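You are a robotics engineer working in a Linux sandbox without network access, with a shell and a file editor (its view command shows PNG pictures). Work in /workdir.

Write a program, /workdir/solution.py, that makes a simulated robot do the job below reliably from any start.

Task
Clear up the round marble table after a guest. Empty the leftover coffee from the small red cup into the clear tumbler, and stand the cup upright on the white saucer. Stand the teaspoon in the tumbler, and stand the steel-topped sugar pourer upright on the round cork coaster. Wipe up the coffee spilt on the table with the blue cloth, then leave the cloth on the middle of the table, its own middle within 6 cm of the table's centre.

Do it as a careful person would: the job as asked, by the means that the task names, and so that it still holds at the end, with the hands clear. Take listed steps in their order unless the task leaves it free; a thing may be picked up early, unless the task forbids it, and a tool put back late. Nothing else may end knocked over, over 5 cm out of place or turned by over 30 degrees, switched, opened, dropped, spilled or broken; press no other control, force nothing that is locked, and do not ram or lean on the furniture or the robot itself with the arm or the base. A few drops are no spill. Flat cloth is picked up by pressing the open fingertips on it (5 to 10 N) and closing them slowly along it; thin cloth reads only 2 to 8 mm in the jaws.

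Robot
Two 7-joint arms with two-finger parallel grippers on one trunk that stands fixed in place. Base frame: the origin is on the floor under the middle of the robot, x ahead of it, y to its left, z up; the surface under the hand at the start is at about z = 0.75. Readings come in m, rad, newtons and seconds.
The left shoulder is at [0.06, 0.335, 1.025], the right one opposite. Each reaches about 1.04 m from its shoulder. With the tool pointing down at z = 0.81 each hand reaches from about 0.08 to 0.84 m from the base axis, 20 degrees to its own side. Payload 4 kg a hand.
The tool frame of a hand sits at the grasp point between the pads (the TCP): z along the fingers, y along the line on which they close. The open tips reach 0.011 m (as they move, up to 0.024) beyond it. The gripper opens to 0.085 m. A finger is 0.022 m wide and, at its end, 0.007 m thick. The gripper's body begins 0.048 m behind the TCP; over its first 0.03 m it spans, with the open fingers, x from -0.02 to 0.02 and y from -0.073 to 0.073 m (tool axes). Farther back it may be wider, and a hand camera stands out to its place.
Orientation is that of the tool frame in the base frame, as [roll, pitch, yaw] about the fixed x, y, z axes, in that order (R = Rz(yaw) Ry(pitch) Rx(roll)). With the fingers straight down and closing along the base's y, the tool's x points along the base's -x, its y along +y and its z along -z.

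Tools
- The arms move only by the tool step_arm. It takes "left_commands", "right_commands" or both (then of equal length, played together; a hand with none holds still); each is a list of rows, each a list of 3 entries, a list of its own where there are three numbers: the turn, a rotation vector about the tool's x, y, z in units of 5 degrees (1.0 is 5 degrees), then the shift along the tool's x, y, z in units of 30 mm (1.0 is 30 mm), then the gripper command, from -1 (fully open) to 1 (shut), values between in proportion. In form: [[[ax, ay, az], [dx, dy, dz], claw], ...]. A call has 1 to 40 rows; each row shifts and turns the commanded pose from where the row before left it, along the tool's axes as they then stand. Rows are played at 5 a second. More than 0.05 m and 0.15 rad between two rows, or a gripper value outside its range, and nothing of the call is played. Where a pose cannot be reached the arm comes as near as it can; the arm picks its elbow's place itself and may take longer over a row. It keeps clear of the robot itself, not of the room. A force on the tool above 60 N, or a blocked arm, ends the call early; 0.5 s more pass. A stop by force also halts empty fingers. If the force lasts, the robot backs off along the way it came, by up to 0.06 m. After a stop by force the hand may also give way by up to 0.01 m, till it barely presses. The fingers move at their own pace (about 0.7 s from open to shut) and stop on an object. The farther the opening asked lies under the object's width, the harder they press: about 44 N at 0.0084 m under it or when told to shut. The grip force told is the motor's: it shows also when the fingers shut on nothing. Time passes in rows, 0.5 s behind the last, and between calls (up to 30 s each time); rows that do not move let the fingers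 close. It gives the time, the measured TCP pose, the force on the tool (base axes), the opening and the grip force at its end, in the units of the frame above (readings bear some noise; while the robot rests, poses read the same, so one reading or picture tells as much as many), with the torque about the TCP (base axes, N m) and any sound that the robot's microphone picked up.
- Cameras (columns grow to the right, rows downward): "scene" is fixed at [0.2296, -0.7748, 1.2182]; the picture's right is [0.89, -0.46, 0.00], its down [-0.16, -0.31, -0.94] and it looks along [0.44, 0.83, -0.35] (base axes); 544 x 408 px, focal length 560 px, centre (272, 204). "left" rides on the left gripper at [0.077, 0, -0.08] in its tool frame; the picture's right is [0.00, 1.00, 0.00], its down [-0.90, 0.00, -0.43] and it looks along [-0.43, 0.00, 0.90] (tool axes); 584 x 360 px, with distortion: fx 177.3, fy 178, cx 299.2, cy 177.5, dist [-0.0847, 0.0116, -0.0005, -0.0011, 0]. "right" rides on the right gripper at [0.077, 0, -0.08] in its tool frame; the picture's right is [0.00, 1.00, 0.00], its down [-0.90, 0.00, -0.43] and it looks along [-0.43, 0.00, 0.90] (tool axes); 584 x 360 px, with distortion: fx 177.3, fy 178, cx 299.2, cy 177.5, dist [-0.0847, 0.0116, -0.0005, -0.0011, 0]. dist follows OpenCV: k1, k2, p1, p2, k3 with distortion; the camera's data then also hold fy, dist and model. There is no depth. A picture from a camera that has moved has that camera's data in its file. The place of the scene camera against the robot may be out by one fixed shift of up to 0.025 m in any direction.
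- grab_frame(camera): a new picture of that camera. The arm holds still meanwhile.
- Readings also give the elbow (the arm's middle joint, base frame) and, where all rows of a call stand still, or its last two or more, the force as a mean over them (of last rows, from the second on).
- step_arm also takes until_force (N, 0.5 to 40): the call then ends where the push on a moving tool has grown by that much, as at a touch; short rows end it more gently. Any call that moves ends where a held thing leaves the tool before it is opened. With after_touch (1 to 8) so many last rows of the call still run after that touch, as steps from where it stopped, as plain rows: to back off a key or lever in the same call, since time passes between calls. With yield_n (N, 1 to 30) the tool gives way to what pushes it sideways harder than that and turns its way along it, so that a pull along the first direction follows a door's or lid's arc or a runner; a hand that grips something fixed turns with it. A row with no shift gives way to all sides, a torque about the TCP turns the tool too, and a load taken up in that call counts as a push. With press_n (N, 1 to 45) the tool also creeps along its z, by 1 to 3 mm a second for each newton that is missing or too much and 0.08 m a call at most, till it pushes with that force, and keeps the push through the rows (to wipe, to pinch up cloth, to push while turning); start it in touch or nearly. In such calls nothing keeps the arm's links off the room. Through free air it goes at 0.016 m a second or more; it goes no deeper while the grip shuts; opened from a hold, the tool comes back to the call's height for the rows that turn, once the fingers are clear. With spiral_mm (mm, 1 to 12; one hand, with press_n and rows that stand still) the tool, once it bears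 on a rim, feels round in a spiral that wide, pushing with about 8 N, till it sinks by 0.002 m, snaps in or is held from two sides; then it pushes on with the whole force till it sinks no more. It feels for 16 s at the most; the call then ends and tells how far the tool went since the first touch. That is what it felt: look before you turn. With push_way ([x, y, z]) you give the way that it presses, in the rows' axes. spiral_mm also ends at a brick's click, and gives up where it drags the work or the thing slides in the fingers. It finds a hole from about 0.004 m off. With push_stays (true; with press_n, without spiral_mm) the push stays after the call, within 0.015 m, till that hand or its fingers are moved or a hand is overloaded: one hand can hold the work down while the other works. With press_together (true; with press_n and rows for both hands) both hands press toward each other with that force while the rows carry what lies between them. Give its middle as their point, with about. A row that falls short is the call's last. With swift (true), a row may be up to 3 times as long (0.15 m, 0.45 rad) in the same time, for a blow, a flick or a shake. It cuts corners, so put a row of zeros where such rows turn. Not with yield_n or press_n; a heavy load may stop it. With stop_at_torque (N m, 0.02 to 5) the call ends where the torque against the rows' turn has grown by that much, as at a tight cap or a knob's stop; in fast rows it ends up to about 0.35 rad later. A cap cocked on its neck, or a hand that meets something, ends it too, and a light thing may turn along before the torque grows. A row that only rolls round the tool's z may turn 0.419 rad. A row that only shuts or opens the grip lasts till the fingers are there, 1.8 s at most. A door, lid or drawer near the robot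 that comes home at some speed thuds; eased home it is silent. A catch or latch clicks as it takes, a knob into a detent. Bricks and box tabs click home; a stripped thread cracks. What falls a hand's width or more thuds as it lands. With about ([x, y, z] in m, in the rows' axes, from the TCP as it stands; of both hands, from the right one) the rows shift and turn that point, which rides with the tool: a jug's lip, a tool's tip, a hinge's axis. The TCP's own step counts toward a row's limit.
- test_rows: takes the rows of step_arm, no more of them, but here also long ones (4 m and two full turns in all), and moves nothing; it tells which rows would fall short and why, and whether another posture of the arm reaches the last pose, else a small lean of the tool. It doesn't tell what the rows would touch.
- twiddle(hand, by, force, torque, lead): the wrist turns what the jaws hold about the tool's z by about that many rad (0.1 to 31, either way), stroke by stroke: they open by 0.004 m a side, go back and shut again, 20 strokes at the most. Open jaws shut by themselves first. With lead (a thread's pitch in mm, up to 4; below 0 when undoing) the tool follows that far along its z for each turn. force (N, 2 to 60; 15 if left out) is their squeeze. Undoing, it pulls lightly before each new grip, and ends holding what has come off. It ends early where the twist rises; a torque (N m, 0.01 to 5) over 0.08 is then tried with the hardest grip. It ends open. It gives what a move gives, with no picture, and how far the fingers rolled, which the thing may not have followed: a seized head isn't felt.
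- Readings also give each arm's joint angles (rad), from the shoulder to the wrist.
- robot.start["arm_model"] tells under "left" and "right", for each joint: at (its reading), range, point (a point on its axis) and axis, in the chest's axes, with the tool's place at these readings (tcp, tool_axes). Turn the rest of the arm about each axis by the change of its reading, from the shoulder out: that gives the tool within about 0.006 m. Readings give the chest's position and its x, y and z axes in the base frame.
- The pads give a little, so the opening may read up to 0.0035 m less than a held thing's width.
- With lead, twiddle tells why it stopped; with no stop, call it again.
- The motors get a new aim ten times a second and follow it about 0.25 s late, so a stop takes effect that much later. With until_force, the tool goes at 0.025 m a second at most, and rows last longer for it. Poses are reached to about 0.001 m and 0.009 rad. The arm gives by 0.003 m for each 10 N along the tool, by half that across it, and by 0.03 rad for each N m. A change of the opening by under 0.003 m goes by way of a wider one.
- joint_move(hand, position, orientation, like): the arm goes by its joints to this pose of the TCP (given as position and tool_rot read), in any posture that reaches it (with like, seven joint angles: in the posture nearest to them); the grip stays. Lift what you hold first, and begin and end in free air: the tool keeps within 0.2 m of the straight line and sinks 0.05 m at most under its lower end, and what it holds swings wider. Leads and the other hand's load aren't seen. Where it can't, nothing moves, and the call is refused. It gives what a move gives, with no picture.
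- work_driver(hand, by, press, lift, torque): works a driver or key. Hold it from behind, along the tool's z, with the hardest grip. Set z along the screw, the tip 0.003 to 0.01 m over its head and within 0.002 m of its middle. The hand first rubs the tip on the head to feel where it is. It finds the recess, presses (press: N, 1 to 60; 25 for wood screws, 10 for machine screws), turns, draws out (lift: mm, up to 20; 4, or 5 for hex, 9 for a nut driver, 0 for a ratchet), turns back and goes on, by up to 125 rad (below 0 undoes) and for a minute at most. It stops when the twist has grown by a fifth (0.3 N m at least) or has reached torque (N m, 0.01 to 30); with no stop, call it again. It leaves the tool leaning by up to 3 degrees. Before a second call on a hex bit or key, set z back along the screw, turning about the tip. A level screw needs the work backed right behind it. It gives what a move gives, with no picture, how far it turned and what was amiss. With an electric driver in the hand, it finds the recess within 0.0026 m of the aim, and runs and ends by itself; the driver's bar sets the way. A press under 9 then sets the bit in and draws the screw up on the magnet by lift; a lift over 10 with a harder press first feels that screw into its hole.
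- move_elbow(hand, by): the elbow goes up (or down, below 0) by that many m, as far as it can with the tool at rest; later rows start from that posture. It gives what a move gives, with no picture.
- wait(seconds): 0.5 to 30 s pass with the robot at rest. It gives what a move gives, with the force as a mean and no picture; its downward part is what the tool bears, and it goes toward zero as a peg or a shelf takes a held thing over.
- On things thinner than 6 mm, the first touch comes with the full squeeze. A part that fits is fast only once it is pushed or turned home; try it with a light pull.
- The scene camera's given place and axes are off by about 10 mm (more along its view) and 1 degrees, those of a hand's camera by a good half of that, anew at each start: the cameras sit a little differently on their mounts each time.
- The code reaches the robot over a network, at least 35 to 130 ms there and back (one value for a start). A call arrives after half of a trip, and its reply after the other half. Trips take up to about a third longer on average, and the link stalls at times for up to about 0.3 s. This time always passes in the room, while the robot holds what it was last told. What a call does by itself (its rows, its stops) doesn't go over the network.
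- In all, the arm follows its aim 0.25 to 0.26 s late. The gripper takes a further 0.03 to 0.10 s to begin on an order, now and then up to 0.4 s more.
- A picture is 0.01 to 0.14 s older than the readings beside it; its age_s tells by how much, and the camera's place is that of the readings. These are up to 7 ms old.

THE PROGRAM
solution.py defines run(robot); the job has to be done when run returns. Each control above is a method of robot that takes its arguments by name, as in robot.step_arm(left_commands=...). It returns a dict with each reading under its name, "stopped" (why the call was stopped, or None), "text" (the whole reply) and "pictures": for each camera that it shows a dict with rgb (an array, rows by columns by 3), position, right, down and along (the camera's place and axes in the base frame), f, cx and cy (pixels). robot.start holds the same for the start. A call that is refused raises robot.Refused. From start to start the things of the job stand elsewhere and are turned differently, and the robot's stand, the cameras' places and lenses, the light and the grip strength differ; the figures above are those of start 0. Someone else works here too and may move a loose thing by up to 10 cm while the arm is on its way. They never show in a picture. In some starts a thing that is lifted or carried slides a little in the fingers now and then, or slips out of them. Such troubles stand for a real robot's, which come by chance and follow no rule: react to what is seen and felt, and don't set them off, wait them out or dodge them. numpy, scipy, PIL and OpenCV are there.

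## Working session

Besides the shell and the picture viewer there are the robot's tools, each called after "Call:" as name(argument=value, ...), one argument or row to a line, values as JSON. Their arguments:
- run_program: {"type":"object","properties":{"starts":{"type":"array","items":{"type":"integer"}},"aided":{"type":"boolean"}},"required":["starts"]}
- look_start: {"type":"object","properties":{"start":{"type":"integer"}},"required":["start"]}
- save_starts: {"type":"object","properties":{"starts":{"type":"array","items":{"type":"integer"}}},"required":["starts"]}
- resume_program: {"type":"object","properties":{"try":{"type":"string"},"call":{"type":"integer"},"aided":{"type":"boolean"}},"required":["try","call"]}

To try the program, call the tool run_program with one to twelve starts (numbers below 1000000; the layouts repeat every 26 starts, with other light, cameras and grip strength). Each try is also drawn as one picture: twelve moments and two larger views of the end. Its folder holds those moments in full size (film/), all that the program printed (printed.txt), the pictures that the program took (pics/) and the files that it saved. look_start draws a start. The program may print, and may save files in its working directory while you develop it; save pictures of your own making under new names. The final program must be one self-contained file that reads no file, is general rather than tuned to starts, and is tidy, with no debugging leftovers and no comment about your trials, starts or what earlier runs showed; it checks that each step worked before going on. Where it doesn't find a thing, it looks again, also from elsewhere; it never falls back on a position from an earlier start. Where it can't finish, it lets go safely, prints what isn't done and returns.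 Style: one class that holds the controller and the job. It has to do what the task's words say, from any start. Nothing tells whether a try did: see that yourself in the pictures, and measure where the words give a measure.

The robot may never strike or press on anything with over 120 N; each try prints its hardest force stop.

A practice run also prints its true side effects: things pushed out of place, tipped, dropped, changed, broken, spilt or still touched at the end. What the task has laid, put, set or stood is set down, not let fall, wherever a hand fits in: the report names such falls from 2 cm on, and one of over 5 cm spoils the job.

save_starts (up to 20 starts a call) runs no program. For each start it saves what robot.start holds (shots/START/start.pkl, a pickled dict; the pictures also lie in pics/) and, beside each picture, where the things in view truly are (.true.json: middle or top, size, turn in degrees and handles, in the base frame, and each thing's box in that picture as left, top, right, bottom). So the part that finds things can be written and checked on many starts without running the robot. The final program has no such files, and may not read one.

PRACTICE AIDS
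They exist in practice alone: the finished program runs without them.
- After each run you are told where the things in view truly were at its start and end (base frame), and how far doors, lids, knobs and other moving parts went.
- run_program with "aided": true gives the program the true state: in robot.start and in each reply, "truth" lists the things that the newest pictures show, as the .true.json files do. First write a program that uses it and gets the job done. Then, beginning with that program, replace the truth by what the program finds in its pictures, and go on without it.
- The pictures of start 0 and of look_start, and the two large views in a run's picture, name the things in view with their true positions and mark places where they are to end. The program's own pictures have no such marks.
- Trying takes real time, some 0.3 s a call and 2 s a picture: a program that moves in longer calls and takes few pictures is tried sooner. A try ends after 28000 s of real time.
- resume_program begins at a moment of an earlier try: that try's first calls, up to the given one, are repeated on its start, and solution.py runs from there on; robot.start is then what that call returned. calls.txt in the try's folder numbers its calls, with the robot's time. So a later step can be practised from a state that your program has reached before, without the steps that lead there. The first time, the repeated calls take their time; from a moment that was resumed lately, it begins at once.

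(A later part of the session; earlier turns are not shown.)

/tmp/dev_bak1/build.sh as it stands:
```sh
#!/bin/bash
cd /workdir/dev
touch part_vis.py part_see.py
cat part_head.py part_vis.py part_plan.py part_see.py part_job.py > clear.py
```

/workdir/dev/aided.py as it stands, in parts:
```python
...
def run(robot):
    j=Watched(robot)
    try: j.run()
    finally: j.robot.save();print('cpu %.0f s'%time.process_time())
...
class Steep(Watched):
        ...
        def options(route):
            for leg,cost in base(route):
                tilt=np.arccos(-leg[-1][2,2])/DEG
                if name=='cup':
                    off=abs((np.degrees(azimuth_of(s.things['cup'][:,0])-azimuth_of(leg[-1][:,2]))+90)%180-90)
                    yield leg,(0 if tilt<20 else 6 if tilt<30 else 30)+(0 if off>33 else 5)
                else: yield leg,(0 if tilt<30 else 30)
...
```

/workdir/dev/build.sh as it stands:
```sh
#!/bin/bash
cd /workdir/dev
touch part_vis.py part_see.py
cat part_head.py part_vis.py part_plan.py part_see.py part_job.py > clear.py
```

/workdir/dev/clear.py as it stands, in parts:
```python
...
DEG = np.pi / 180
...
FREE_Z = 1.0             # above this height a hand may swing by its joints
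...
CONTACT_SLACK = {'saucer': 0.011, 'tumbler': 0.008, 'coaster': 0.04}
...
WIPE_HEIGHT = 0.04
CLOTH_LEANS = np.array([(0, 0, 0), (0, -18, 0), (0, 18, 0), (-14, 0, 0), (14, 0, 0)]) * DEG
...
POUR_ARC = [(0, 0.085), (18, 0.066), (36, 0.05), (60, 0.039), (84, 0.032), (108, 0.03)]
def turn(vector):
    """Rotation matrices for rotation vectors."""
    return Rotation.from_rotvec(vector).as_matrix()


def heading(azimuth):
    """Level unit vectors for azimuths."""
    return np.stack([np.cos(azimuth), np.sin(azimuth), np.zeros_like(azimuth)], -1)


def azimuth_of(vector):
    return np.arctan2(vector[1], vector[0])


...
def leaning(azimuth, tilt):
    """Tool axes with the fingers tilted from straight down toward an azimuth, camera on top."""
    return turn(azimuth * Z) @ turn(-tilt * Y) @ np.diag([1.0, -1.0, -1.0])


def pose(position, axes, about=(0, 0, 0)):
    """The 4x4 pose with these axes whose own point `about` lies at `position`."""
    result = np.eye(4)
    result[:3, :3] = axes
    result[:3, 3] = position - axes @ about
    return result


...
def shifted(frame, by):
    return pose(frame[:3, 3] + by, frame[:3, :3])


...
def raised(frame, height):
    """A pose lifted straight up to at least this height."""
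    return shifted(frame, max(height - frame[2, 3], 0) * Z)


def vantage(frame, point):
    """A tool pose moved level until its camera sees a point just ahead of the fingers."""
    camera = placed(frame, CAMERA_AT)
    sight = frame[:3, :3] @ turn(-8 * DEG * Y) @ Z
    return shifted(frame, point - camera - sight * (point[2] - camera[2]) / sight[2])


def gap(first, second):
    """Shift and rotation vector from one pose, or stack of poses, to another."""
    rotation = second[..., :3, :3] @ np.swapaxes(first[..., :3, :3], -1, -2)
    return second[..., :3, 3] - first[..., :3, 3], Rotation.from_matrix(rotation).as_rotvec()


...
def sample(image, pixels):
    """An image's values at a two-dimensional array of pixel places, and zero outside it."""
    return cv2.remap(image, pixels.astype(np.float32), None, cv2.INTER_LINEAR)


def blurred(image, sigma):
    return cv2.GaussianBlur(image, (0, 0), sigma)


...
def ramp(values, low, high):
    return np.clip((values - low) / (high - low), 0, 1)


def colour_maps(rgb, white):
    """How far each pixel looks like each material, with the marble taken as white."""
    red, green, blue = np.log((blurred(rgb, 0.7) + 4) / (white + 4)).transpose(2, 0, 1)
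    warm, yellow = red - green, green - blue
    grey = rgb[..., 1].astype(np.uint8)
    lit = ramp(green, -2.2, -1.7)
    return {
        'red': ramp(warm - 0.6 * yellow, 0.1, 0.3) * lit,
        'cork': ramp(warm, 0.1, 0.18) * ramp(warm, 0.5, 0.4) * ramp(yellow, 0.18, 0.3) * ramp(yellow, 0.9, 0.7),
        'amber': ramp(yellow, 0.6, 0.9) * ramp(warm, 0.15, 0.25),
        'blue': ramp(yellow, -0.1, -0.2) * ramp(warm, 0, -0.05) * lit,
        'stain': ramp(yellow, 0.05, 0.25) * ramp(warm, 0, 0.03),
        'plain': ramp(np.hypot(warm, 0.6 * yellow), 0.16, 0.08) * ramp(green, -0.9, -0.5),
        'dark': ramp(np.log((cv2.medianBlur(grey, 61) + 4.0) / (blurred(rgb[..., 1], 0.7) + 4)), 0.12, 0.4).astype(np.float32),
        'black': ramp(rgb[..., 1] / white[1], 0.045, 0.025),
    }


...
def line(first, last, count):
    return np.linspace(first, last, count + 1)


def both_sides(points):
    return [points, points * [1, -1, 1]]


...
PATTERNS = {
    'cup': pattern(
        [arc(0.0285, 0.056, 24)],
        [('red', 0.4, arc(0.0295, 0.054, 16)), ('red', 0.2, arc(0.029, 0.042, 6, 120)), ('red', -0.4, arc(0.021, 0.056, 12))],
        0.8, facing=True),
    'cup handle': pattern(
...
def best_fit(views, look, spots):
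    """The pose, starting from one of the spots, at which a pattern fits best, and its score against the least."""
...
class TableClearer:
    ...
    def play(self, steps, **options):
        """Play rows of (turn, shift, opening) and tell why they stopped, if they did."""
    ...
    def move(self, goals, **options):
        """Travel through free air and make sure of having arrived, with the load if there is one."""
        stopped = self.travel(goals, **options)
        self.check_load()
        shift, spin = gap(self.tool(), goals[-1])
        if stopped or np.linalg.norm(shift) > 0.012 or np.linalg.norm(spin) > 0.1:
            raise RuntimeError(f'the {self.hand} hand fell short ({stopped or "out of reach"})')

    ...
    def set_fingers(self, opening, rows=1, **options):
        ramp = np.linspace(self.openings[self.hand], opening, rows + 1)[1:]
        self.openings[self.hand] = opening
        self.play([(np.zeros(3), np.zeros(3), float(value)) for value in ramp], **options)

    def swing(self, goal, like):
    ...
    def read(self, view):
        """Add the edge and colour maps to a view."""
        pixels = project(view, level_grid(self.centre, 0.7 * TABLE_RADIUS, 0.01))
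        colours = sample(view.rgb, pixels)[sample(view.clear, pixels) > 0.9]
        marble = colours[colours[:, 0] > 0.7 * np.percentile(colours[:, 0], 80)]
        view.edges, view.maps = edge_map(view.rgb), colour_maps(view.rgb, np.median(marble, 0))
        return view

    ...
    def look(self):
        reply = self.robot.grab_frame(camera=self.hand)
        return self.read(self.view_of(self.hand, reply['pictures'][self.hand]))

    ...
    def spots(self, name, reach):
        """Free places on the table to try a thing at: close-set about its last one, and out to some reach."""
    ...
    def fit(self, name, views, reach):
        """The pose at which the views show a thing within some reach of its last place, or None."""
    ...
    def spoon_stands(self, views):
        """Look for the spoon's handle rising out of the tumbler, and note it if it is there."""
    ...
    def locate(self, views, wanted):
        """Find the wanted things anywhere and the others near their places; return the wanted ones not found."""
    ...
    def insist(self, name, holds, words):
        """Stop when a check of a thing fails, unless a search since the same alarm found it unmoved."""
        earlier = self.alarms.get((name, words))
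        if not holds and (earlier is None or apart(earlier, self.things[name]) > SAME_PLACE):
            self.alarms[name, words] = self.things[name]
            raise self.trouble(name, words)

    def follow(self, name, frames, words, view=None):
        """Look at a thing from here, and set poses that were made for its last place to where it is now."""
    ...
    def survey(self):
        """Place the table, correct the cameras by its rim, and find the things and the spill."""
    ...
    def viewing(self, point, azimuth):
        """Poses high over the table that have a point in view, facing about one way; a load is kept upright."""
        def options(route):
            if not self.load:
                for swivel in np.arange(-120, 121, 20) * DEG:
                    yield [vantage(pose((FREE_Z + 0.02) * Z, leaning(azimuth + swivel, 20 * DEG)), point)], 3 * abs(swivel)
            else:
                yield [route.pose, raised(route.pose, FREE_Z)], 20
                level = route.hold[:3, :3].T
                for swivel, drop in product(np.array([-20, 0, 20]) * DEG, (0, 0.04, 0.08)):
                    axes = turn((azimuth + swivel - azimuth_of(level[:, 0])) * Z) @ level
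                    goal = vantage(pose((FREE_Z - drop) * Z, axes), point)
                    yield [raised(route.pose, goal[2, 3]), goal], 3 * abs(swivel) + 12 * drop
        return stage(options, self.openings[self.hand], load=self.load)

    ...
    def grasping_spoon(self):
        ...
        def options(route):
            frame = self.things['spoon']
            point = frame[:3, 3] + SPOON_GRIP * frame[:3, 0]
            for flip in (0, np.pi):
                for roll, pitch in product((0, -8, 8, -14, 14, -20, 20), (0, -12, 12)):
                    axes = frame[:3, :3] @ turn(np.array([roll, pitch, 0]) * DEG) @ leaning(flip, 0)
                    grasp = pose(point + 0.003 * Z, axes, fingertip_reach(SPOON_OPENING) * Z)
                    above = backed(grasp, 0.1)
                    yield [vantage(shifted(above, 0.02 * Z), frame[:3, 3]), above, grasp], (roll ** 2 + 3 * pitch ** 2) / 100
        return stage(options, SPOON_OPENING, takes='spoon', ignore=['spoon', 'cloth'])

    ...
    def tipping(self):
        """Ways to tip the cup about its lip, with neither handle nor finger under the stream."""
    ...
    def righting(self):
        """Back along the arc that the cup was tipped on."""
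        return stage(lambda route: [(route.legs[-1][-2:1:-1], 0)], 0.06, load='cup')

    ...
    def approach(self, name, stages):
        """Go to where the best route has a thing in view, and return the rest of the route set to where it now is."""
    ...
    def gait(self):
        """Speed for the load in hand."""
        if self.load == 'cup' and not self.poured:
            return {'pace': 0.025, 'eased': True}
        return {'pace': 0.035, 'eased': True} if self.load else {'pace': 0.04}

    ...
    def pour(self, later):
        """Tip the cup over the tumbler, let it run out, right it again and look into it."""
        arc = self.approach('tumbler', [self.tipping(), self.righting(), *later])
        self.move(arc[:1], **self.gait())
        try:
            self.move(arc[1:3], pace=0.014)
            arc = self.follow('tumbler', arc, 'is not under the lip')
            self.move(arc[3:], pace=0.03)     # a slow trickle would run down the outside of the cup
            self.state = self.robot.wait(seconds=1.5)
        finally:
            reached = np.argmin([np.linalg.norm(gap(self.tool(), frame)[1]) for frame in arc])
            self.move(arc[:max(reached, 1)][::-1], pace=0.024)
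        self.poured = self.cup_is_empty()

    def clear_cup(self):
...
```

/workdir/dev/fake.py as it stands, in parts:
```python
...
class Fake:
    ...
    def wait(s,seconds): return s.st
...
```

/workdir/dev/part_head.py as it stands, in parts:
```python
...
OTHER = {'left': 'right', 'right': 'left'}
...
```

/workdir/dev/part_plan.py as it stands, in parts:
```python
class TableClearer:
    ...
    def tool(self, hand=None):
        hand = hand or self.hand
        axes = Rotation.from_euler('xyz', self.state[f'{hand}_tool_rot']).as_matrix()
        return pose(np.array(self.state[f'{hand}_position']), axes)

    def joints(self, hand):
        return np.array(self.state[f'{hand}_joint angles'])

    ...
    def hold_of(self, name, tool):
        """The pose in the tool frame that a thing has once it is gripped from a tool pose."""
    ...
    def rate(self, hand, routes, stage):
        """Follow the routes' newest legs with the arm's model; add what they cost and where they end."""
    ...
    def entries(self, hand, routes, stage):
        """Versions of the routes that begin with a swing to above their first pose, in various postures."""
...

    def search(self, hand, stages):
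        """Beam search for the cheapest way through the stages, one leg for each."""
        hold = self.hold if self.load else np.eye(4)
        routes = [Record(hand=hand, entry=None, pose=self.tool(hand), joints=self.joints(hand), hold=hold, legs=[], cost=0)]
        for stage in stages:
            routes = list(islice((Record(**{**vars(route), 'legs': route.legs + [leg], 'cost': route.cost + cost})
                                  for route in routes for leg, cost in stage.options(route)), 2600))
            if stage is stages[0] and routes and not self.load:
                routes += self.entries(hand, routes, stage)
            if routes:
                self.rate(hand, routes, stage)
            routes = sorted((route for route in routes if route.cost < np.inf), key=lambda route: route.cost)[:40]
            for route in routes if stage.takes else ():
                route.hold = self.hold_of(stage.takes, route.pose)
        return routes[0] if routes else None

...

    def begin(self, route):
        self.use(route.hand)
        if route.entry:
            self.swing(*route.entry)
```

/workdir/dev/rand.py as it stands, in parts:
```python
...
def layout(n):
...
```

```bash
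cd /workdir/dev && cat fake.py && cat why.py && cat rand.py && grep -n -E "plan|PLAN|room" ../runs/026_start60/log.txt | head -30 | cut -c1-220
```

```text
"""Dev only: a kinematic stand-in for the robot, to test the planner."""
import sys,pickle,copy,os,io,contextlib
sys.path.insert(0,'/workdir/dev');sys.path.insert(0,'/workdir/tools')
from aided import *
from truth import truth
class Fake:
    class Refused(Exception): pass
    def __init__(s,n,jit=0,seed=0):
        s.start=pickle.load(open(f'/workdir/shots/{n}/start.pkl','rb'));s.T=truth(n)
        rng=np.random.default_rng(seed)
        if jit:
            C=np.array(s.T['round marble table']['top'])
            R={'espresso cup':.045,'tumbler':.04,'saucer':.075,'teaspoon':.06,'sugar pourer':.034,'coaster':.05}
            for k in ('espresso cup','teaspoon'): s.T[k]['yaw']=rng.uniform(-180,180)
            for k in rng.permutation(list(R))[:jit]:
                for _ in range(100):
                    p=np.array(s.T[k]['centre'])+rng.uniform(.03,.1)*heading(rng.uniform(0,6.3))
                    ok=np.linalg.norm((p-C)[:2])<.385-R[k] and all(np.linalg.norm((p-s.T[o]['centre'])[:2])>R[k]+R[o]+.02 for o in R if o!=k)
                    ok=ok and box_distances(p*[1,1,0],np.array([(C[0]+.247,C[1],0,.06,.115,0,1),(C[0]-.177,C[1]+.147,-.75,.09,.08,0,1),(C[0]-.28,C[1]-.045,0,0,0,.06,1)])).min()>R[k]+.02
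                    if ok: s.T[k]['centre']=list(p);break
        s.start['truth']=list(s.T.values())
        s.st={k:v for k,v in s.start.items() if k not in('pictures','truth','arm_model')};s.st['text']=''
        s.arms={h:arm_chain(s.start['arm_model'][h],np.array(s.start['chest position'])) for h in SIDE}
    def put(s,h,q):
        T=forward(s.arms[h],q)[0][0];s.st=dict(s.st)
        s.st[h+'_joint angles']=list(q[0]);s.st[h+'_position']=list(T[:3,3].round(4));s.st[h+'_tool_rot']=list(Rotation.from_matrix(T[:3,:3]).as_euler('xyz'))
    def step_arm(s,**kw):
        h='left' if 'left_commands' in kw else 'right';q=np.array([s.st[h+'_joint angles']]);T=forward(s.arms[h],q)[0][0]
        for r,d,c in kw[h+'_commands']:
            assert np.linalg.norm(d)*.03<=.05 and np.linalg.norm(r)*5*DEG<=.15 and -1<=c<=1
            T=T@pose(np.array(d)*.03,turn(np.array(r)*5*DEG));q,e=inverse(s.arms[h],q,T[None],3);q=np.clip(q,s.arms[h].low,s.arms[h].high)
        s.put(h,q);s.st['time_s']=round(s.st['time_s']+.2*len(kw[h+'_commands'])+.6,1)
        who=[sys._getframe(i).f_code.co_name for i in range(2,8)]
        s.st['stopped']='touch' if 'until_force' in kw and 'pick_round' not in who else None
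        w=(1-c)/2*WIDE;s.st[h+'_gripper_width']=w if w>0 else (.008 if 'clear_spoon' in who or 'clear_spill' in who else .06)
        return s.st
    def joint_move(s,hand,position,orientation,like):
        q,e=inverse(s.arms[hand],np.array([like]),pose(np.array(position),Rotation.from_euler('xyz',orientation).as_matrix())[None],20);s.put(hand,q);s.st['time_s']+=5;s.st['stopped']=None;return s.st
    def wait(s,seconds): return s.st
    def grab_frame(s,camera): return {'pictures':{camera:None},'truth':list(s.T.values())}
class Dry(Watched):
    wiped=False
    def look(s): return None
    def survey(s):
        s.centre=np.array(s.T['round marble table']['top'])
        for n,t in s.T.items():
            if n in NAMES.values(): s.things[n]=frame_of(t)
        s.things['tissue box']=pose(s.centre+[0.247,0,0],np.eye(3))
        a=np.linspace(0,6.28,40);s.spill=s.centre+[-.284,-.04,0]+heading(a)*[.039,.047,0];s.scan()
    def sighting(s,name,view): return s.things[name]
    def shown(s,name,views): return False
    def cloth_is_below(s): return True
    def cup_is_empty(s): return True
    def locate(s,*a): return []
    def find_spill(s,*a): s.spill=[];s.say('cloth off',np.linalg.norm(s.things['cloth'][:2,3]-s.centre[:2]).round(3))
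    def spoon_stands(s,v):
        a=azimuth_of(-s.things.pop('spoon')[:,0]);s.things['standing spoon']=pose(s.things['tumbler'][:3,3]+.03*heading(a),turn(a*Z));return True
    def lower(s,above,down): s.move([above,down]);return True
    def approach(s,name,stages):
        if s.load and LOOKS: s.look_round(s.things[name][:3,3])
        return super().approach(name,stages)
LOOKS=int(os.environ.get('LOOKS',0))
if __name__=='__main__':
    os.makedirs('/tmp/fake%d'%os.getpid(),exist_ok=True);os.chdir('/tmp/fake%d'%os.getpid())
    jit=int(sys.argv[1])
    for a in sys.argv[2:]:
        n=int(a);f=Fake(n%13,jit,n);j=Dry(f);j.run()
        print('== start',n,'time',f.st['time_s'])
        for l in open('log.txt'):
            if l.startswith('  ') and not('viewing' in l and 'FAILED' not in l and float(l.split('cost ')[1].split()[0])<4): print(l.rstrip()[:200])
from rand import *
class Why(Dry):
    def rate(s,hand,routes,stage):
        super().rate(hand,routes,stage);n=stage.options.__qualname__.split('.')[1]
        ok=[r for r in routes if r.cost<np.inf]
        if n!='viewing': print('   ',hand,n,len(routes),len(ok),sorted({(round(azimuth_of(r.legs[0][-1][:,2])/DEG),round(np.arccos(-r.legs[0][-1][2,2])/DEG)) for r in ok}),'%.1f'%min([r.cost for r in ok]+[99]))
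os.chdir('/tmp')
for a in sys.argv[1:]:
    f,done=layout(int(a));j=Why(f);j.survey();print(a,'centre',j.centre[:2],'cup yaw %.0f'%f.T['espresso cup']['yaw'],{k[:3]:(p*1e3).round().astype(int).tolist() for k,p in done.items()})
    t=time.process_time()
    try: j.plan([j.grasping_round('cup'),j.tipping(),j.righting(),j.seating('cup','saucer'),j.leaving(WIDE,['cup','saucer'])],'right');print('  FOUND %.0f s'%(time.process_time()-t))
    except RuntimeError as e: print('  ',e)
"""Dev only: the planner on made-up layouts within the ranges seen."""
from fake import *
import traceback
RANGE={'espresso cup':((-.12,-.36),(.03,-.09),.045),'tumbler':((-.26,-.27),(.03,-.02),.04),'saucer':((.02,-.28),(.24,-.1),.075),'teaspoon':((-.3,-.27),(0,-.05),.045),'sugar pourer':((-.03,.14),(.18,.37),.035),'coaster':((-.01,.04),(.28,.29),.05)}
def layout(n):
    f=Fake(n%13);rng=np.random.default_rng(n);C=np.array(f.T['round marble table']['top']);done={}
    while len(done)<6:
        done={}
        for k,(lo,hi,r) in RANGE.items():
            for _ in range(50):
                p=rng.uniform(lo,hi)
                ok=.08<np.linalg.norm(p)<.4-r-.002 and all(np.linalg.norm(p-q)>r+RANGE[o][2]+(.01 if 'teaspoon' in(k,o) else .03) for o,q in done.items())
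                ok=ok and box_distances(np.array([*p,0]),np.array([(.247,0,0,.06,.115,0,1),(-.177,.147,-.75,.09,.08,0,1),(-.28,-.045,0,0,0,.045,1)])).min()>r+(.005 if k in('teaspoon','coaster') else .03)
                if ok: done[k]=p;break
    for k,p in done.items():
        f.T[k]['centre']=[*(C[:2]+p),f.T[k]['centre'][2]]
        if k in('espresso cup','teaspoon'): f.T[k]['yaw']=rng.uniform(-180,180)
    f.start['truth']=list(f.T.values());return f,done
if __name__=='__main__':
  os.makedirs('/tmp/fake%d'%os.getpid(),exist_ok=True);os.chdir('/tmp/fake%d'%os.getpid())
  import clear;clear.ATTEMPTS=2
  for a in sys.argv[1:]:
    n=int(a);f,done=layout(n);j=Dry(f);out=io.StringIO()
    try:
        with contextlib.redirect_stdout(out): j.run()
    except Exception: print(n,'CRASH',traceback.format_exc()[-700:])
    L=out.getvalue().strip().split('\n');log=open('log.txt').read().split('\n');fails=[l.split('FAILED')[1].strip() for l in log if 'FAILED' in l]
    costs=[float(l.split('cost ')[1].split()[0]) for l in log if 'cost' in l and ('grasping' in l)]
    print(n,'OK' if 'cleared' in L[-1] else L[-1][:70],costs,[l.split()[-1] for l in log if 'cloth off' in l][-1:],sorted(set(fails)) or '',{k[:3]:(p*1e3).round().astype(int).tolist() for k,p in done.items()} if fails or 'cleared' not in L[-1] else '',flush=True)
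1:    plan ['viewing'] left cost 0.39 direct cpu 0.1 [(-90, 20)]
2:          room {} margin {}
6:    plan ['viewing'] left cost 0.50 direct cpu 0.1 [(0, 20)]
7:          room {} margin {}
10:    plan ['viewing'] left cost 0.24 direct cpu 0.1 [(0, 20)]
11:          room {} margin {}
14:    plan ['viewing'] right cost 0.90 direct cpu 0.1 [(90, 20)]
15:          room {} margin {}
19:    plan ['viewing'] right cost 1.19 entry cpu 0.1 [(0, 20)]
20:          room {} margin {}
24:    plan ['viewing'] right cost 0.39 direct cpu 0.1 [(0, 20)]
25:          room {} margin {}
31:    PLAN FAILED ['grasping_round', 'tipping', 'righting', 'seating', 'leaving']
35:    plan ['viewing'] left cost 0.82 direct cpu 0.1 [(-90, 20)]
36:          room {} margin {}
40:    plan ['viewing'] left cost 0.92 direct cpu 0.1 [(0, 20)]
41:          room {} margin {}
44:    plan ['viewing'] left cost 1.26 entry cpu 0.1 [(0, 20)]
45:          room {} margin {}
49:    plan ['viewing'] right cost 0.92 direct cpu 0.1 [(90, 20)]
50:          room {} margin {}
54:    plan ['viewing'] right cost 1.20 entry cpu 0.1 [(0, 20)]
55:          room {} margin {}
59:    plan ['viewing'] right cost 0.37 direct cpu 0.1 [(0, 20)]
60:          room {} margin {}
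64:    PLAN FAILED ['grasping_round', 'tipping', 'righting', 'seating', 'leaving']
68:    plan ['viewing'] left cost 0.82 direct cpu 0.1 [(-90, 20)]
69:          room {} margin {}
73:    plan ['viewing'] left cost 0.93 direct cpu 0.1 [(0, 20)]
74:          room {} margin {}
```

View /workdir/runs/026_start52/film.png

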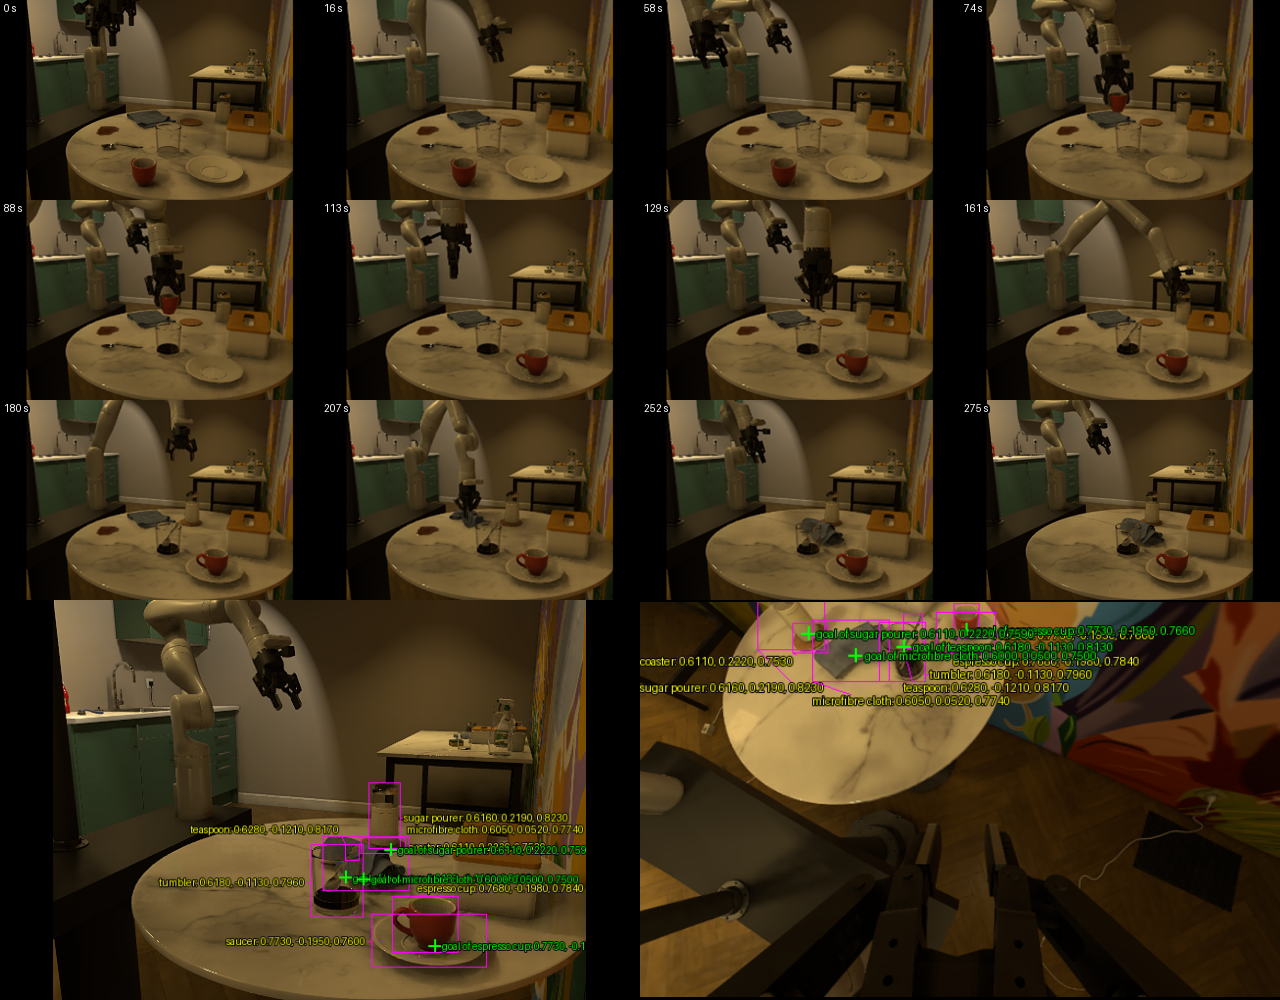

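```bash
cd /workdir/dev && python - <<'EOF'
import re
p='part_plan.py';s=open(p).read()
old=s[s.index("    def search(self, hand, stages):"):s.index("    def begin(self, route):")]
new='''    def search(self, hand, stages, thorough):
        """Beam search for the cheapest way through the stages, one leg for each."""
        hold = self.hold if self.load else np.eye(4)
        routes = [Record(hand=hand, entry=None, pose=self.tool(hand), joints=self.joints(hand), hold=hold, legs=[], cost=0)]
        beam = 120 if thorough else 40
        for stage in stages:
            routes = list(islice((Record(**{**vars(route), 'legs': route.legs + [leg], 'cost': route.cost + cost})
                                  for route in routes for leg, cost in stage.options(route)), 65 * beam))
            if stage is stages[0] and routes and not self.load:
                routes += self.entries(hand, routes, stage)
            if routes:
                self.rate(hand, routes, stage)
            routes = sorted((route for route in routes if route.cost < np.inf), key=lambda route: route.cost)
            routes = (in_turns(routes) if thorough else routes)[:beam]
            for route in routes if stage.takes else ():
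                route.hold = self.hold_of(stage.takes, route.pose)
        return routes[0] if routes else None

    def plan(self, stages, preferred=None):
        """The best route for the loaded hand, or else for the preferred one if it has any."""
        for thorough, hand in product((False, True), [self.hand] if self.load else [preferred, OTHER[preferred]]):
            route = self.search(hand, stages, thorough)
            if route:
                return route
        raise RuntimeError('there is no clear way for the arm')

'''
open(p,'w').write(s.replace(old,new))
EOF
grep -n "def stage" -A4 part_*.py | head; grep -n "^from\|^import" part_head.py
```

```text
part_head.py:227:def stage(options, opening, load=None, takes=None, ignore=()):
part_head.py-228-    """One part of an errand: `options` yields the legs that a route may go on by, each with its cost."""
part_head.py-229-    return Record(options=options, opening=opening, load=load, takes=takes, ignore=ignore)
2:from itertools import islice, product
3:from types import SimpleNamespace as Record
5:import cv2
6:import numpy as np
7:from scipy.optimize import least_squares
8:from scipy.spatial.transform import Rotation
```

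```bash
cd /workdir/dev && python - <<'EOF'
p='part_head.py';s=open(p).read()
s=s.replace("from itertools import islice, product\n","from collections import defaultdict\nfrom itertools import chain, islice, product, zip_longest\n")
s=s.replace('''    return Record(options=options, opening=opening, load=load, takes=takes, ignore=ignore)
''','''    return Record(options=options, opening=opening, load=load, takes=takes, ignore=ignore)


def in_turns(routes):
    """Routes reordered so that each first leg has its turn before any has another."""
    families = defaultdict(list)
    for route in routes:
        families[id(route.legs[0])].append(route)
    return [route for route in chain(*zip_longest(*families.values())) if route]
''')
open(p,'w').write(s)
EOF
bash build.sh 2>/dev/null || (cd .. && bash dev/build.sh); cd /workdir/dev
cat > /tmp/steepfake.py <<'EOF'
import sys;sys.path.insert(0,'/workdir/dev')
from fake import *
class SD(Dry):
    grasping_round=None
class SD(Steep,Dry): pass
os.makedirs('/tmp/sf',exist_ok=True);os.chdir('/tmp/sf')
f=Fake(8);j=SD(f);j.run()
for l in open('log.txt'):
    if l.startswith('  ') and 'viewing' not in l and 'room {}' not in l: print(l.rstrip()[:200])
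EOF
export OMP_NUM_THREADS=1
(timeout 400 python /tmp/steepfake.py > /tmp/o1.txt 2>&1 &) ; timeout 400 python rand.py 153 119 > /tmp/o2.txt 2>&1; sleep 5; cat /tmp/o1.txt /tmp/o2.txt
```

```text
The table is cleared.
    plan ['grasping_round', 'tipping', 'righting', 'seating', 'leaving'] right cost 13.57 direct cpu 20.6 [(-42, 29), (97, 82), (-42, 29), (18, 29), (18, 29)]
    plan ['tipping', 'righting', 'seating', 'leaving'] right cost 7.23 direct cpu 0.5 [(97, 82), (-42, 29), (18, 29), (18, 29)]
          room {'tumbler': 14} margin {}
    plan ['seating', 'leaving'] right cost 1.68 direct cpu 0.1 [(18, 29), (18, 29)]
    plan ['grasping_spoon', 'dipping', 'leaving'] right cost 2.02 direct cpu 1.6 [(161, 0), (105, 73), (105, 73)]
    plan ['dipping', 'leaving'] right cost 1.23 direct cpu 0.1 [(105, 73), (105, 73)]
    plan ['grasping_round', 'seating', 'leaving'] left cost 1.83 entry cpu 2.6 [(0, 29), (0, 29), (0, 29)]
    plan ['seating', 'leaving'] left cost 0.60 direct cpu 0.1 [(0, 29), (0, 29)]
    plan ['grasping_cloth', 'wiping', 'laying'] left cost 3.02 direct cpu 7.3 [(-42, 0), (168, 0), (-42, 0)]
    plan ['wiping', 'laying'] left cost 2.75 direct cpu 2.8 [(168, 0), (-42, 0)]
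    plan ['laying'] left cost 1.55 direct cpu 1.5 [(-42, 0)]
          room {'tumbler': 27} margin {}
    cloth off 0.0
153 OK [11.59, 8.91, 2.39, 2.23, 3.48] ['0.0'] ["['tipping', 'righting', 'seating', 'leaving']"] {'esp': [20, -213], 'tum': [-148, -125], 'sau': [217, -237], 'tea': [-208, -259], 'sug': [149, 195], 'coa': [12, 126]}
119 OK [14.89, 1.85, 2.14, 2.64] ['0.0']  
```

```bash
cd /workdir/dev && cat > /tmp/w153.py <<'EOF'
import sys;sys.path.insert(0,'/workdir/dev')
from rand import *
class Why(Dry):
    def rate(s,hand,routes,stage):
        super().rate(hand,routes,stage);n=stage.options.__qualname__.split('.')[1]
        ok=[r for r in routes if r.cost<np.inf]
        if n!='viewing':
            b=min(ok,key=lambda r:r.cost) if ok else None
            print('   ',hand,n,len(routes),len(ok),'%.1f'%min([r.cost for r in ok]+[99]),b and b.joints.round(2))
    def grip(s,*a,**k):
        super().grip(*a,**k);print('gripped at',s.joints(s.hand).round(2))
os.chdir('/tmp')
f,done=layout(153);j=Why(f);j.survey();print(j.centre, j.arms['right'].low,j.arms['right'].high)
try: j.clear_cup()
except RuntimeError as e: print(e)
print(open('log.txt').read()[-1800:])
EOF
OMP_NUM_THREADS=1 python /tmp/w153.py
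```

```text
[0.603 0.    0.75 ] [-3.054 -2.199 -3.054  0.035 -3.054 -2.042 -3.054] [3.054 2.199 3.054 2.531 3.054 2.042 3.054]
    right grasping_round 336 281 1.6 [-0.44  0.92 -0.69  2.09 -0.38 -0.37  1.04]
    right tipping 1326 12 6.5 [ 0.99  1.03 -0.27  2.23 -1.53 -1.7   2.14]
    right righting 12 11 10.2 [-0.81  1.27 -1.59  1.82  0.79  0.99  0.81]
    right seating 561 181 11.4 [-0.5   1.48 -1.33  0.97  0.93  0.84  0.7 ]
    right leaving 40 40 11.6 [-0.6   1.19 -1.47  0.93  0.79  1.15  0.68]
gripped at [-0.69  1.1  -0.97  1.97  1.94  0.25 -0.84]
    right tipping 39 0 99.0 None
    right tipping 39 0 99.0 None
there is no clear way for the arm
0.279), np.float64(-0.15), np.float64(1.02)] F [-0.4, 0.2, -0.3] w 0.085 0.1 q [ 0.49 -0.19 -0.41  2.16  0.24  0.95 -1.03]  ['']
9 step_arm right 1 play<move<look_at {} t 29.2 p [np.float64(0.2791), np.float64(-0.15), np.float64(1.02)] F [-0.4, 0.2, -0.3] w 0.085 0.1 q [ 0.49 -0.19 -0.41  2.16  0.24  0.95 -1.03]  ['']
    plan ['grasping_round', 'tipping', 'righting', 'seating', 'leaving'] right cost 11.59 entry cpu 3.6 [(45, 40), (-39, 72), (95, 40), (55, 40), (55, 40)]
          room {} margin {}
10 joint_move right 0 swing<begin<approach<approach {} t 34.2 p [np.float64(0.5648), np.float64(-0.2664), np.float64(1.0)] F [-0.4, 0.2, -0.3] w 0.085 0.1 q [-0.44  0.31 -0.29  1.92  2.32 -0.66 -1.58]  ['']
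11 step_arm right 1 play<set_fingers<approach<approach {} t 35.0 p [np.float64(0.5648), np.float64(-0.2664), np.float64(1.0)] F [-0.4, 0.2, -0.3] w 0.085 0.1 q [-0.44  0.31 -0.29  1.92  2.32 -0.66 -1.58]  ['']
12 step_arm right 4 play<move<approach {} t 36.4 p [np.float64(0.5648), np.float64(-0.2663), np.float64(0.8654)] F [-0.4, 0.2, -0.3] w 0.085 0.1 q [-0.61  0.65 -0.56  2.08  1.9  -0.26 -0.97]  ['']
13 step_arm right 2 play<move<pick_round {} t 37.4 p [np.float64(0.5854), np.float64(-0.2461), np.float64(0.8311)] F [-0.4, 0.2, -0.3] w 0.085 0.1 q [-0.66  0.84 -0.76  2.04  1.74 -0.03 -0.75]  ['']
14 step_arm right 14 play<touch<pick_round {'until_force': 4} t 40.8 p [np.float64(0.6105), np.float64(-0.2211), np.float64(0.7888)] F [-0.4, 0.2, -0.3] w 0.085 0.1 q [-0.69  1.1  -0.97  1.97  1.94  0.25 -0.84]  ['']
15 step_arm right 1 play<set_fingers<grip<grip {} t 41.6 p [np.float64(0.6105), np.float64(-0.2211), np.float64(0.7888)] F [-0.4, 0.2, -0.3] w 0.06 0.1 q [-0.69  1.1  -0.97  1.97  1.94  0.25 -0.84]  ['']
    PLAN FAILED ['tipping', 'righting', 'seating', 'leaving']
```

```bash
cd /workdir && awk 'length>125 {print FILENAME": "FNR": "length": "$0}' dev/part_*.py; python - <<'EOF'
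import ast,re,collections
s=open('/workdir/dev/clear.py').read();t=ast.parse(s)
names=set()
for n in ast.walk(t):
    if isinstance(n,(ast.FunctionDef,ast.ClassDef)): names.add(n.name)
    if isinstance(n,ast.Name) and isinstance(n.ctx,ast.Store): names.add(n.id)
    if isinstance(n,ast.alias): names.add(n.asname or n.name)
    if isinstance(n,ast.Attribute) and isinstance(n.ctx,ast.Store): names.add(n.attr)
print([n for n in names if len(re.findall(r'\b'+re.escape(n)+r'\b',s))<2])
glob={n.name for n in t.body if isinstance(n,ast.FunctionDef)}
for f in ast.walk(t):
    if isinstance(f,ast.FunctionDef):
        st={n.id for n in ast.walk(f) if isinstance(n,ast.Name) and isinstance(n.ctx,ast.Store)}|{a.arg for a in f.args.args}
        ld={n.id for n in ast.walk(f) if isinstance(n,ast.Name) and isinstance(n.ctx,ast.Load)}
        if st-ld-{'_','self'}: print('unused',f.name,st-ld-{'_','self'})
        if st&glob: print('shadows',f.name,st&glob)
EOF
```

```text
dev/part_job.py: 71: 126:                     arc = [pose(rim + height * Z - 0.013 * way, turn(angle * DEG * np.cross(Z, way)) @ upright, lip) @ to_tool
dev/part_job.py: 144: 134:             spots = [np.zeros(3)] + [reach * heading(way * DEG) for reach in (0.018, 0.034, 0.046, 0.13) for way in range(0, 360, 45)]
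dev/part_job.py: 146: 129:                 down = pose(self.centre + spot + WIPE_HEIGHT * Z, leaning(azimuth_of(route.pose[:, 0]) + swivel, 0) @ turn(lean))
dev/part_job.py: 215: 130:         self.insist(base, abs(self.tool()[2, 3] - down[2, 3]) < CONTACT_SLACK[base], f'meets the {self.load} at the wrong height')
dev/part_plan.py: 193: 133:         seeds = [[reach + 0.5 * swivel, 0.5, swivel, 1.5, *wrist] for reach, swivel in ((0, 0), (0.3, 0.6), (-0.9, 1.2), (0.6, -0.7))
dev/part_see.py: 132: 128:         frame, merit = max((best_fit(views, PATTERNS[look], self.spots(name, reach)) for look in looks), key=lambda fit: fit[1])
dev/part_see.py: 179: 128:             return not self.locate(views, [name]) or (name == 'spoon' and 'tumbler' in self.things and self.spoon_stands(views))
dev/part_vis.py: 94: 148:     good = (inner > 1.6 * outer) & (inner > 0.5 * np.median(pale[:, 0][pale[:, 0] > 0])) & (sample(view.clear, pixels)[spokes, window].min(1) > 0.9)
dev/part_vis.py: 124: 127:         'dark': ramp(np.log((cv2.medianBlur(grey, 61) + 4.0) / (blurred(rgb[..., 1], 0.7) + 4)), 0.12, 0.4).astype(np.float32),
dev/part_vis.py: 156: 126:         [('red', 0.4, arc(0.0295, 0.054, 16)), ('red', 0.2, arc(0.029, 0.042, 6, 120)), ('red', -0.4, arc(0.021, 0.056, 12))],
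dev/part_vis.py: 164: 128:         [arc(0.0395, 0.092, 32), arc(0.034, 0.004, 6, 150), *both_sides(line((0.003, 0.035, 0.015), (0.003, 0.039, 0.075), 3))],
dev/part_vis.py: 176: 131:         [arc(0.028, 0.125, 14, 220) * [-1, 1, 1], arc(0.028, 0.116, 10, 160), arc(0.028, 0.086, 6, 130), arc(0.035, 0.002, 8, 150),
dev/part_vis.py: 218: 129:         values = [along] + [factor * sample(view.maps[name], pixels) for (name, factor, _), pixels in zip(look.patches, patches)]
['__init__']
shadows set_fingers {'ramp'}
shadows clearances {'stage'}
shadows rate {'stage'}
shadows entries {'stage'}
shadows search {'stage'}
shadows tipping {'arc'}
shadows pour {'arc'}
unused options {'route'}
unused options {'route'}
unused options {'route'}
shadows options {'arc'}
```

```bash
cd /workdir/dev && python - <<'EOF'
import re
def sub(p,pairs):
    s=open(p).read()
    for a,b in pairs:
        assert s.count(a)==1,(p,a,s.count(a))
        s=s.replace(a,b)
    open(p,'w').write(s)
sub('part_job.py',[
("""                    arc = [pose(rim + height * Z - 0.013 * way, turn(angle * DEG * np.cross(Z, way)) @ upright, lip) @ to_tool
                           for angle, height in POUR_ARC]
                    yield [raised(route.pose, arc[0][2, 3]), vantage(arc[0], rim), *arc], 0
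""","""                    hinge = np.cross(Z, way)
                    tips = [pose(rim + height * Z - 0.013 * way, turn(angle * DEG * hinge) @ upright, lip) @ to_tool
                            for angle, height in POUR_ARC]
                    yield [raised(route.pose, tips[0][2, 3]), vantage(tips[0], rim), *tips], 0
"""),
("""            spots = [np.zeros(3)] + [reach * heading(way * DEG) for reach in (0.018, 0.034, 0.046, 0.13) for way in range(0, 360, 45)]
            for swivel, spot, lean in product(np.arange(-150, 151, 30) * DEG, spots, CLOTH_LEANS):
                down = pose(self.centre + spot + WIPE_HEIGHT * Z, leaning(azimuth_of(route.pose[:, 0]) + swivel, 0) @ turn(lean))
                yield [raised(route.pose, FREE_Z), raised(down, FREE_Z), down], 2000 * spot @ spot + 4 * np.linalg.norm(lean)
""","""            spots = np.vstack([np.zeros(3), *(arc(reach, 0, 8)[1:] for reach in (0.018, 0.034, 0.046, 0.13))])
            yaws = azimuth_of(route.pose[:, 0]) + np.arange(-150, 151, 30) * DEG
            for yaw, spot, lean in product(yaws, spots, CLOTH_LEANS):
                down = pose(self.centre + spot + WIPE_HEIGHT * Z, leaning(yaw, 0) @ turn(lean))
                cost = 2000 * spot @ spot + 4 * np.linalg.norm(lean)
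                yield [raised(route.pose, FREE_Z), raised(down, FREE_Z), down], cost
"""),
("""        self.insist(base, abs(self.tool()[2, 3] - down[2, 3]) < CONTACT_SLACK[base], f'meets the {self.load} at the wrong height')
""","""        off = abs(self.tool()[2, 3] - down[2, 3])
        self.insist(base, off < CONTACT_SLACK[base], f'meets the {self.load} at the wrong height')
"""),
("""        arc = self.approach('tumbler', [self.tipping(), self.righting(), *later])
        self.move(arc[:1], **self.gait())
        try:
            self.move(arc[1:3], pace=0.014)
            arc = self.follow('tumbler', arc, 'is not under the lip')
            self.move(arc[3:], pace=0.03)     # a slow trickle would run down the outside of the cup
            self.state = self.robot.wait(seconds=1.5)
        finally:
            reached = np.argmin([np.linalg.norm(gap(self.tool(), frame)[1]) for frame in arc])
            self.move(arc[:max(reached, 1)][::-1], pace=0.024)
""","""        tips = self.approach('tumbler', [self.tipping(), self.righting(), *later])
        self.move(tips[:1], **self.gait())
        try:
            self.move(tips[1:3], pace=0.014)
            tips = self.follow('tumbler', tips, 'is not under the lip')
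            self.move(tips[3:], pace=0.03)     # a slow trickle would run down the outside of the cup
            self.state = self.robot.wait(seconds=1.5)
        finally:
            reached = np.argmin([np.linalg.norm(gap(self.tool(), frame)[1]) for frame in tips])
            self.move(tips[:max(reached, 1)][::-1], pace=0.024)
"""),
("""                yield [raised(route.pose, level[2, 3]), vantage(level, floor + 0.06 * Z), shifted(down, 0.11 * Z), down], \\
                    25 * max(0.13 - room, 0)
""","""                leg = [raised(route.pose, level[2, 3]), vantage(level, floor + 0.06 * Z), shifted(down, 0.11 * Z), down]
                yield leg, 25 * max(0.13 - room, 0)
"""),
("""                        yield [raised(route.pose, FREE_Z), raised(strokes[0], FREE_Z), *strokes], \\
                            2000 * aside ** 2 + 6 * np.linalg.norm(lean)
""","""                        cost = 2000 * aside ** 2 + 6 * np.linalg.norm(lean)
                        yield [raised(route.pose, FREE_Z), raised(strokes[0], FREE_Z), *strokes], cost
"""),
("""                    yield [vantage(shifted(above, 0.02 * Z), frame[:3, 3]), above, grasp], (roll ** 2 + 3 * pitch ** 2) / 100
""","""                    cost = (roll ** 2 + 3 * pitch ** 2) / 100
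                    yield [vantage(shifted(above, 0.02 * Z), frame[:3, 3]), above, grasp], cost
"""),
])
s=open('part_job.py').read();s=s.replace("return stage(","return stage_of(");open('part_job.py','w').write(s)
s=open('part_head.py').read();s=s.replace("def stage(","def stage_of(");open('part_head.py','w').write(s)
sub('part_plan.py',[
("""        seeds = [[reach + 0.5 * swivel, 0.5, swivel, 1.5, *wrist] for reach, swivel in ((0, 0), (0.3, 0.6), (-0.9, 1.2), (0.6, -0.7))
""","""        seeds = [[reach + 0.5 * swivel, 0.5, swivel, 1.5, *wrist]
                 for reach, swivel in ((0, 0), (0.3, 0.6), (-0.9, 1.2), (0.6, -0.7))
"""),
("""        ramp = np.linspace(self.openings[self.hand], opening, rows + 1)[1:]
        self.openings[self.hand] = opening
        self.play([(np.zeros(3), np.zeros(3), float(value)) for value in ramp], **options)
""","""        widths = np.linspace(self.openings[self.hand], opening, rows + 1)[1:]
        self.openings[self.hand] = opening
        self.play([(np.zeros(3), np.zeros(3), float(width)) for width in widths], **options)
"""),
])
sub('part_see.py',[
("""        frame, merit = max((best_fit(views, PATTERNS[look], self.spots(name, reach)) for look in looks), key=lambda fit: fit[1])
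""","""        fits = [best_fit(views, PATTERNS[look], self.spots(name, reach)) for look in looks]
        frame, merit = max(fits, key=lambda fit: fit[1])
"""),
("""            return not self.locate(views, [name]) or (name == 'spoon' and 'tumbler' in self.things and self.spoon_stands(views))
""","""            found = not self.locate(views, [name])
            return found or (name == 'spoon' and 'tumbler' in self.things and self.spoon_stands(views))
"""),
])
sub('part_vis.py',[
("""    good = (inner > 1.6 * outer) & (inner > 0.5 * np.median(pale[:, 0][pale[:, 0] > 0])) & (sample(view.clear, pixels)[spokes, window].min(1) > 0.9)
""","""    good = (inner > 1.6 * outer) & (inner > 0.5 * np.median(pale[:, 0][pale[:, 0] > 0]))
    good &= sample(view.clear, pixels)[spokes, window].min(1) > 0.9
"""),
("""    grey = rgb[..., 1].astype(np.uint8)
""","""    surround = cv2.medianBlur(rgb[..., 1].astype(np.uint8), 61).astype(np.float32)
"""),
("""        'dark': ramp(np.log((cv2.medianBlur(grey, 61) + 4.0) / (blurred(rgb[..., 1], 0.7) + 4)), 0.12, 0.4).astype(np.float32),
""","""        'dark': ramp(np.log((surround + 4) / (blurred(rgb[..., 1], 0.7) + 4)), 0.12, 0.4),
"""),
("""        [('red', 0.4, arc(0.0295, 0.054, 16)), ('red', 0.2, arc(0.029, 0.042, 6, 120)), ('red', -0.4, arc(0.021, 0.056, 12))],
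""","""        [('red', 0.4, arc(0.0295, 0.054, 16)), ('red', 0.2, arc(0.029, 0.042, 6, 120)),
         ('red', -0.4, arc(0.021, 0.056, 12))],
"""),
("""        [arc(0.0395, 0.092, 32), arc(0.034, 0.004, 6, 150), *both_sides(line((0.003, 0.035, 0.015), (0.003, 0.039, 0.075), 3))],
""","""        [arc(0.0395, 0.092, 32), arc(0.034, 0.004, 6, 150),
         *both_sides(line((0.003, 0.035, 0.015), (0.003, 0.039, 0.075), 3))],
"""),
("""        [arc(0.028, 0.125, 14, 220) * [-1, 1, 1], arc(0.028, 0.116, 10, 160), arc(0.028, 0.086, 6, 130), arc(0.035, 0.002, 8, 150),
         *both_sides""","""        [arc(0.028, 0.125, 14, 220) * [-1, 1, 1], arc(0.028, 0.116, 10, 160), arc(0.028, 0.086, 6, 130),
         arc(0.035, 0.002, 8, 150), *both_sides"""),
("""        values = [along] + [factor * sample(view.maps[name], pixels) for (name, factor, _), pixels in zip(look.patches, patches)]
""","""        values = [along] + [factor * sample(view.maps[name], pixels)
                            for (name, factor, _), pixels in zip(look.patches, patches)]
"""),
])
EOF
cd /workdir; bash dev/build.sh; awk 'length>120 {print FNR": "length": "$0}' dev/clear.py; grep -n "stage(" dev/clear.py dev/*.py | grep -v stage_of | head
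```

```text
153: 121:     joint, knuckle = np.array([half + 0.019, tip - 0.051]), np.array([0.049, -0.064]) + opening * np.array([0.08, -0.27])
257: 123:                      (y * stretch + p1 * (r2 + 2 * y * y) + 2 * p2 * x * y) * lens['fy'] + lens['cy']], -1).clip(-9e3, 9e3)
414: 124:         [('cork', 0.8, arc(0.044, 0.006, 20)), ('cork', -0.5, arc(0.058, 0.004, 20)), ('amber', -0.6, arc(0.03, 0.006, 8))],
419: 121:         [('plain', -0.4, arc(0.017, 0.131, 10)), ('plain', 0.4, np.vstack([arc(0.033, z, 3, 90) for z in (0.02, 0.05)])),
429: 125:         [('dark', 0.5, arc(0.007, 0.006, 5, 300) + 0.047 * X), ('dark', 0.5, line((-0.066, 0, 0.003), (0.014, 0, 0.011), 9)),
676: 122:                  + 4 * (np.maximum(1 - margin / 0.35, 0) ** 2).sum(1) + 6 * (np.maximum(1 - room / 0.035, 0) ** 2).sum(1))
690: 122:         usable = (error < 0.001) & (joint_margins(arm, joints).min(1) > 0.1) & (forward(arm, joints)[1][:, 3, 2] > FREE_Z)
703: 124:         routes = [Record(hand=hand, entry=None, pose=self.tool(hand), joints=self.joints(hand), hold=hold, legs=[], cost=0)]
843: 122:         return np.vstack([spots[(distances > 0.02) & (distances < reach)], level_grid(last, 0.012, 0.002).reshape(-1, 3)])
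978: 123:                     yield [vantage(pose((FREE_Z + 0.02) * Z, leaning(azimuth + swivel, 20 * DEG)), point)], 3 * abs(swivel)
1331: 123:         return [name for name in self.loose() if name == self.doubt or (name in errand.things and name not in self.things)]
```

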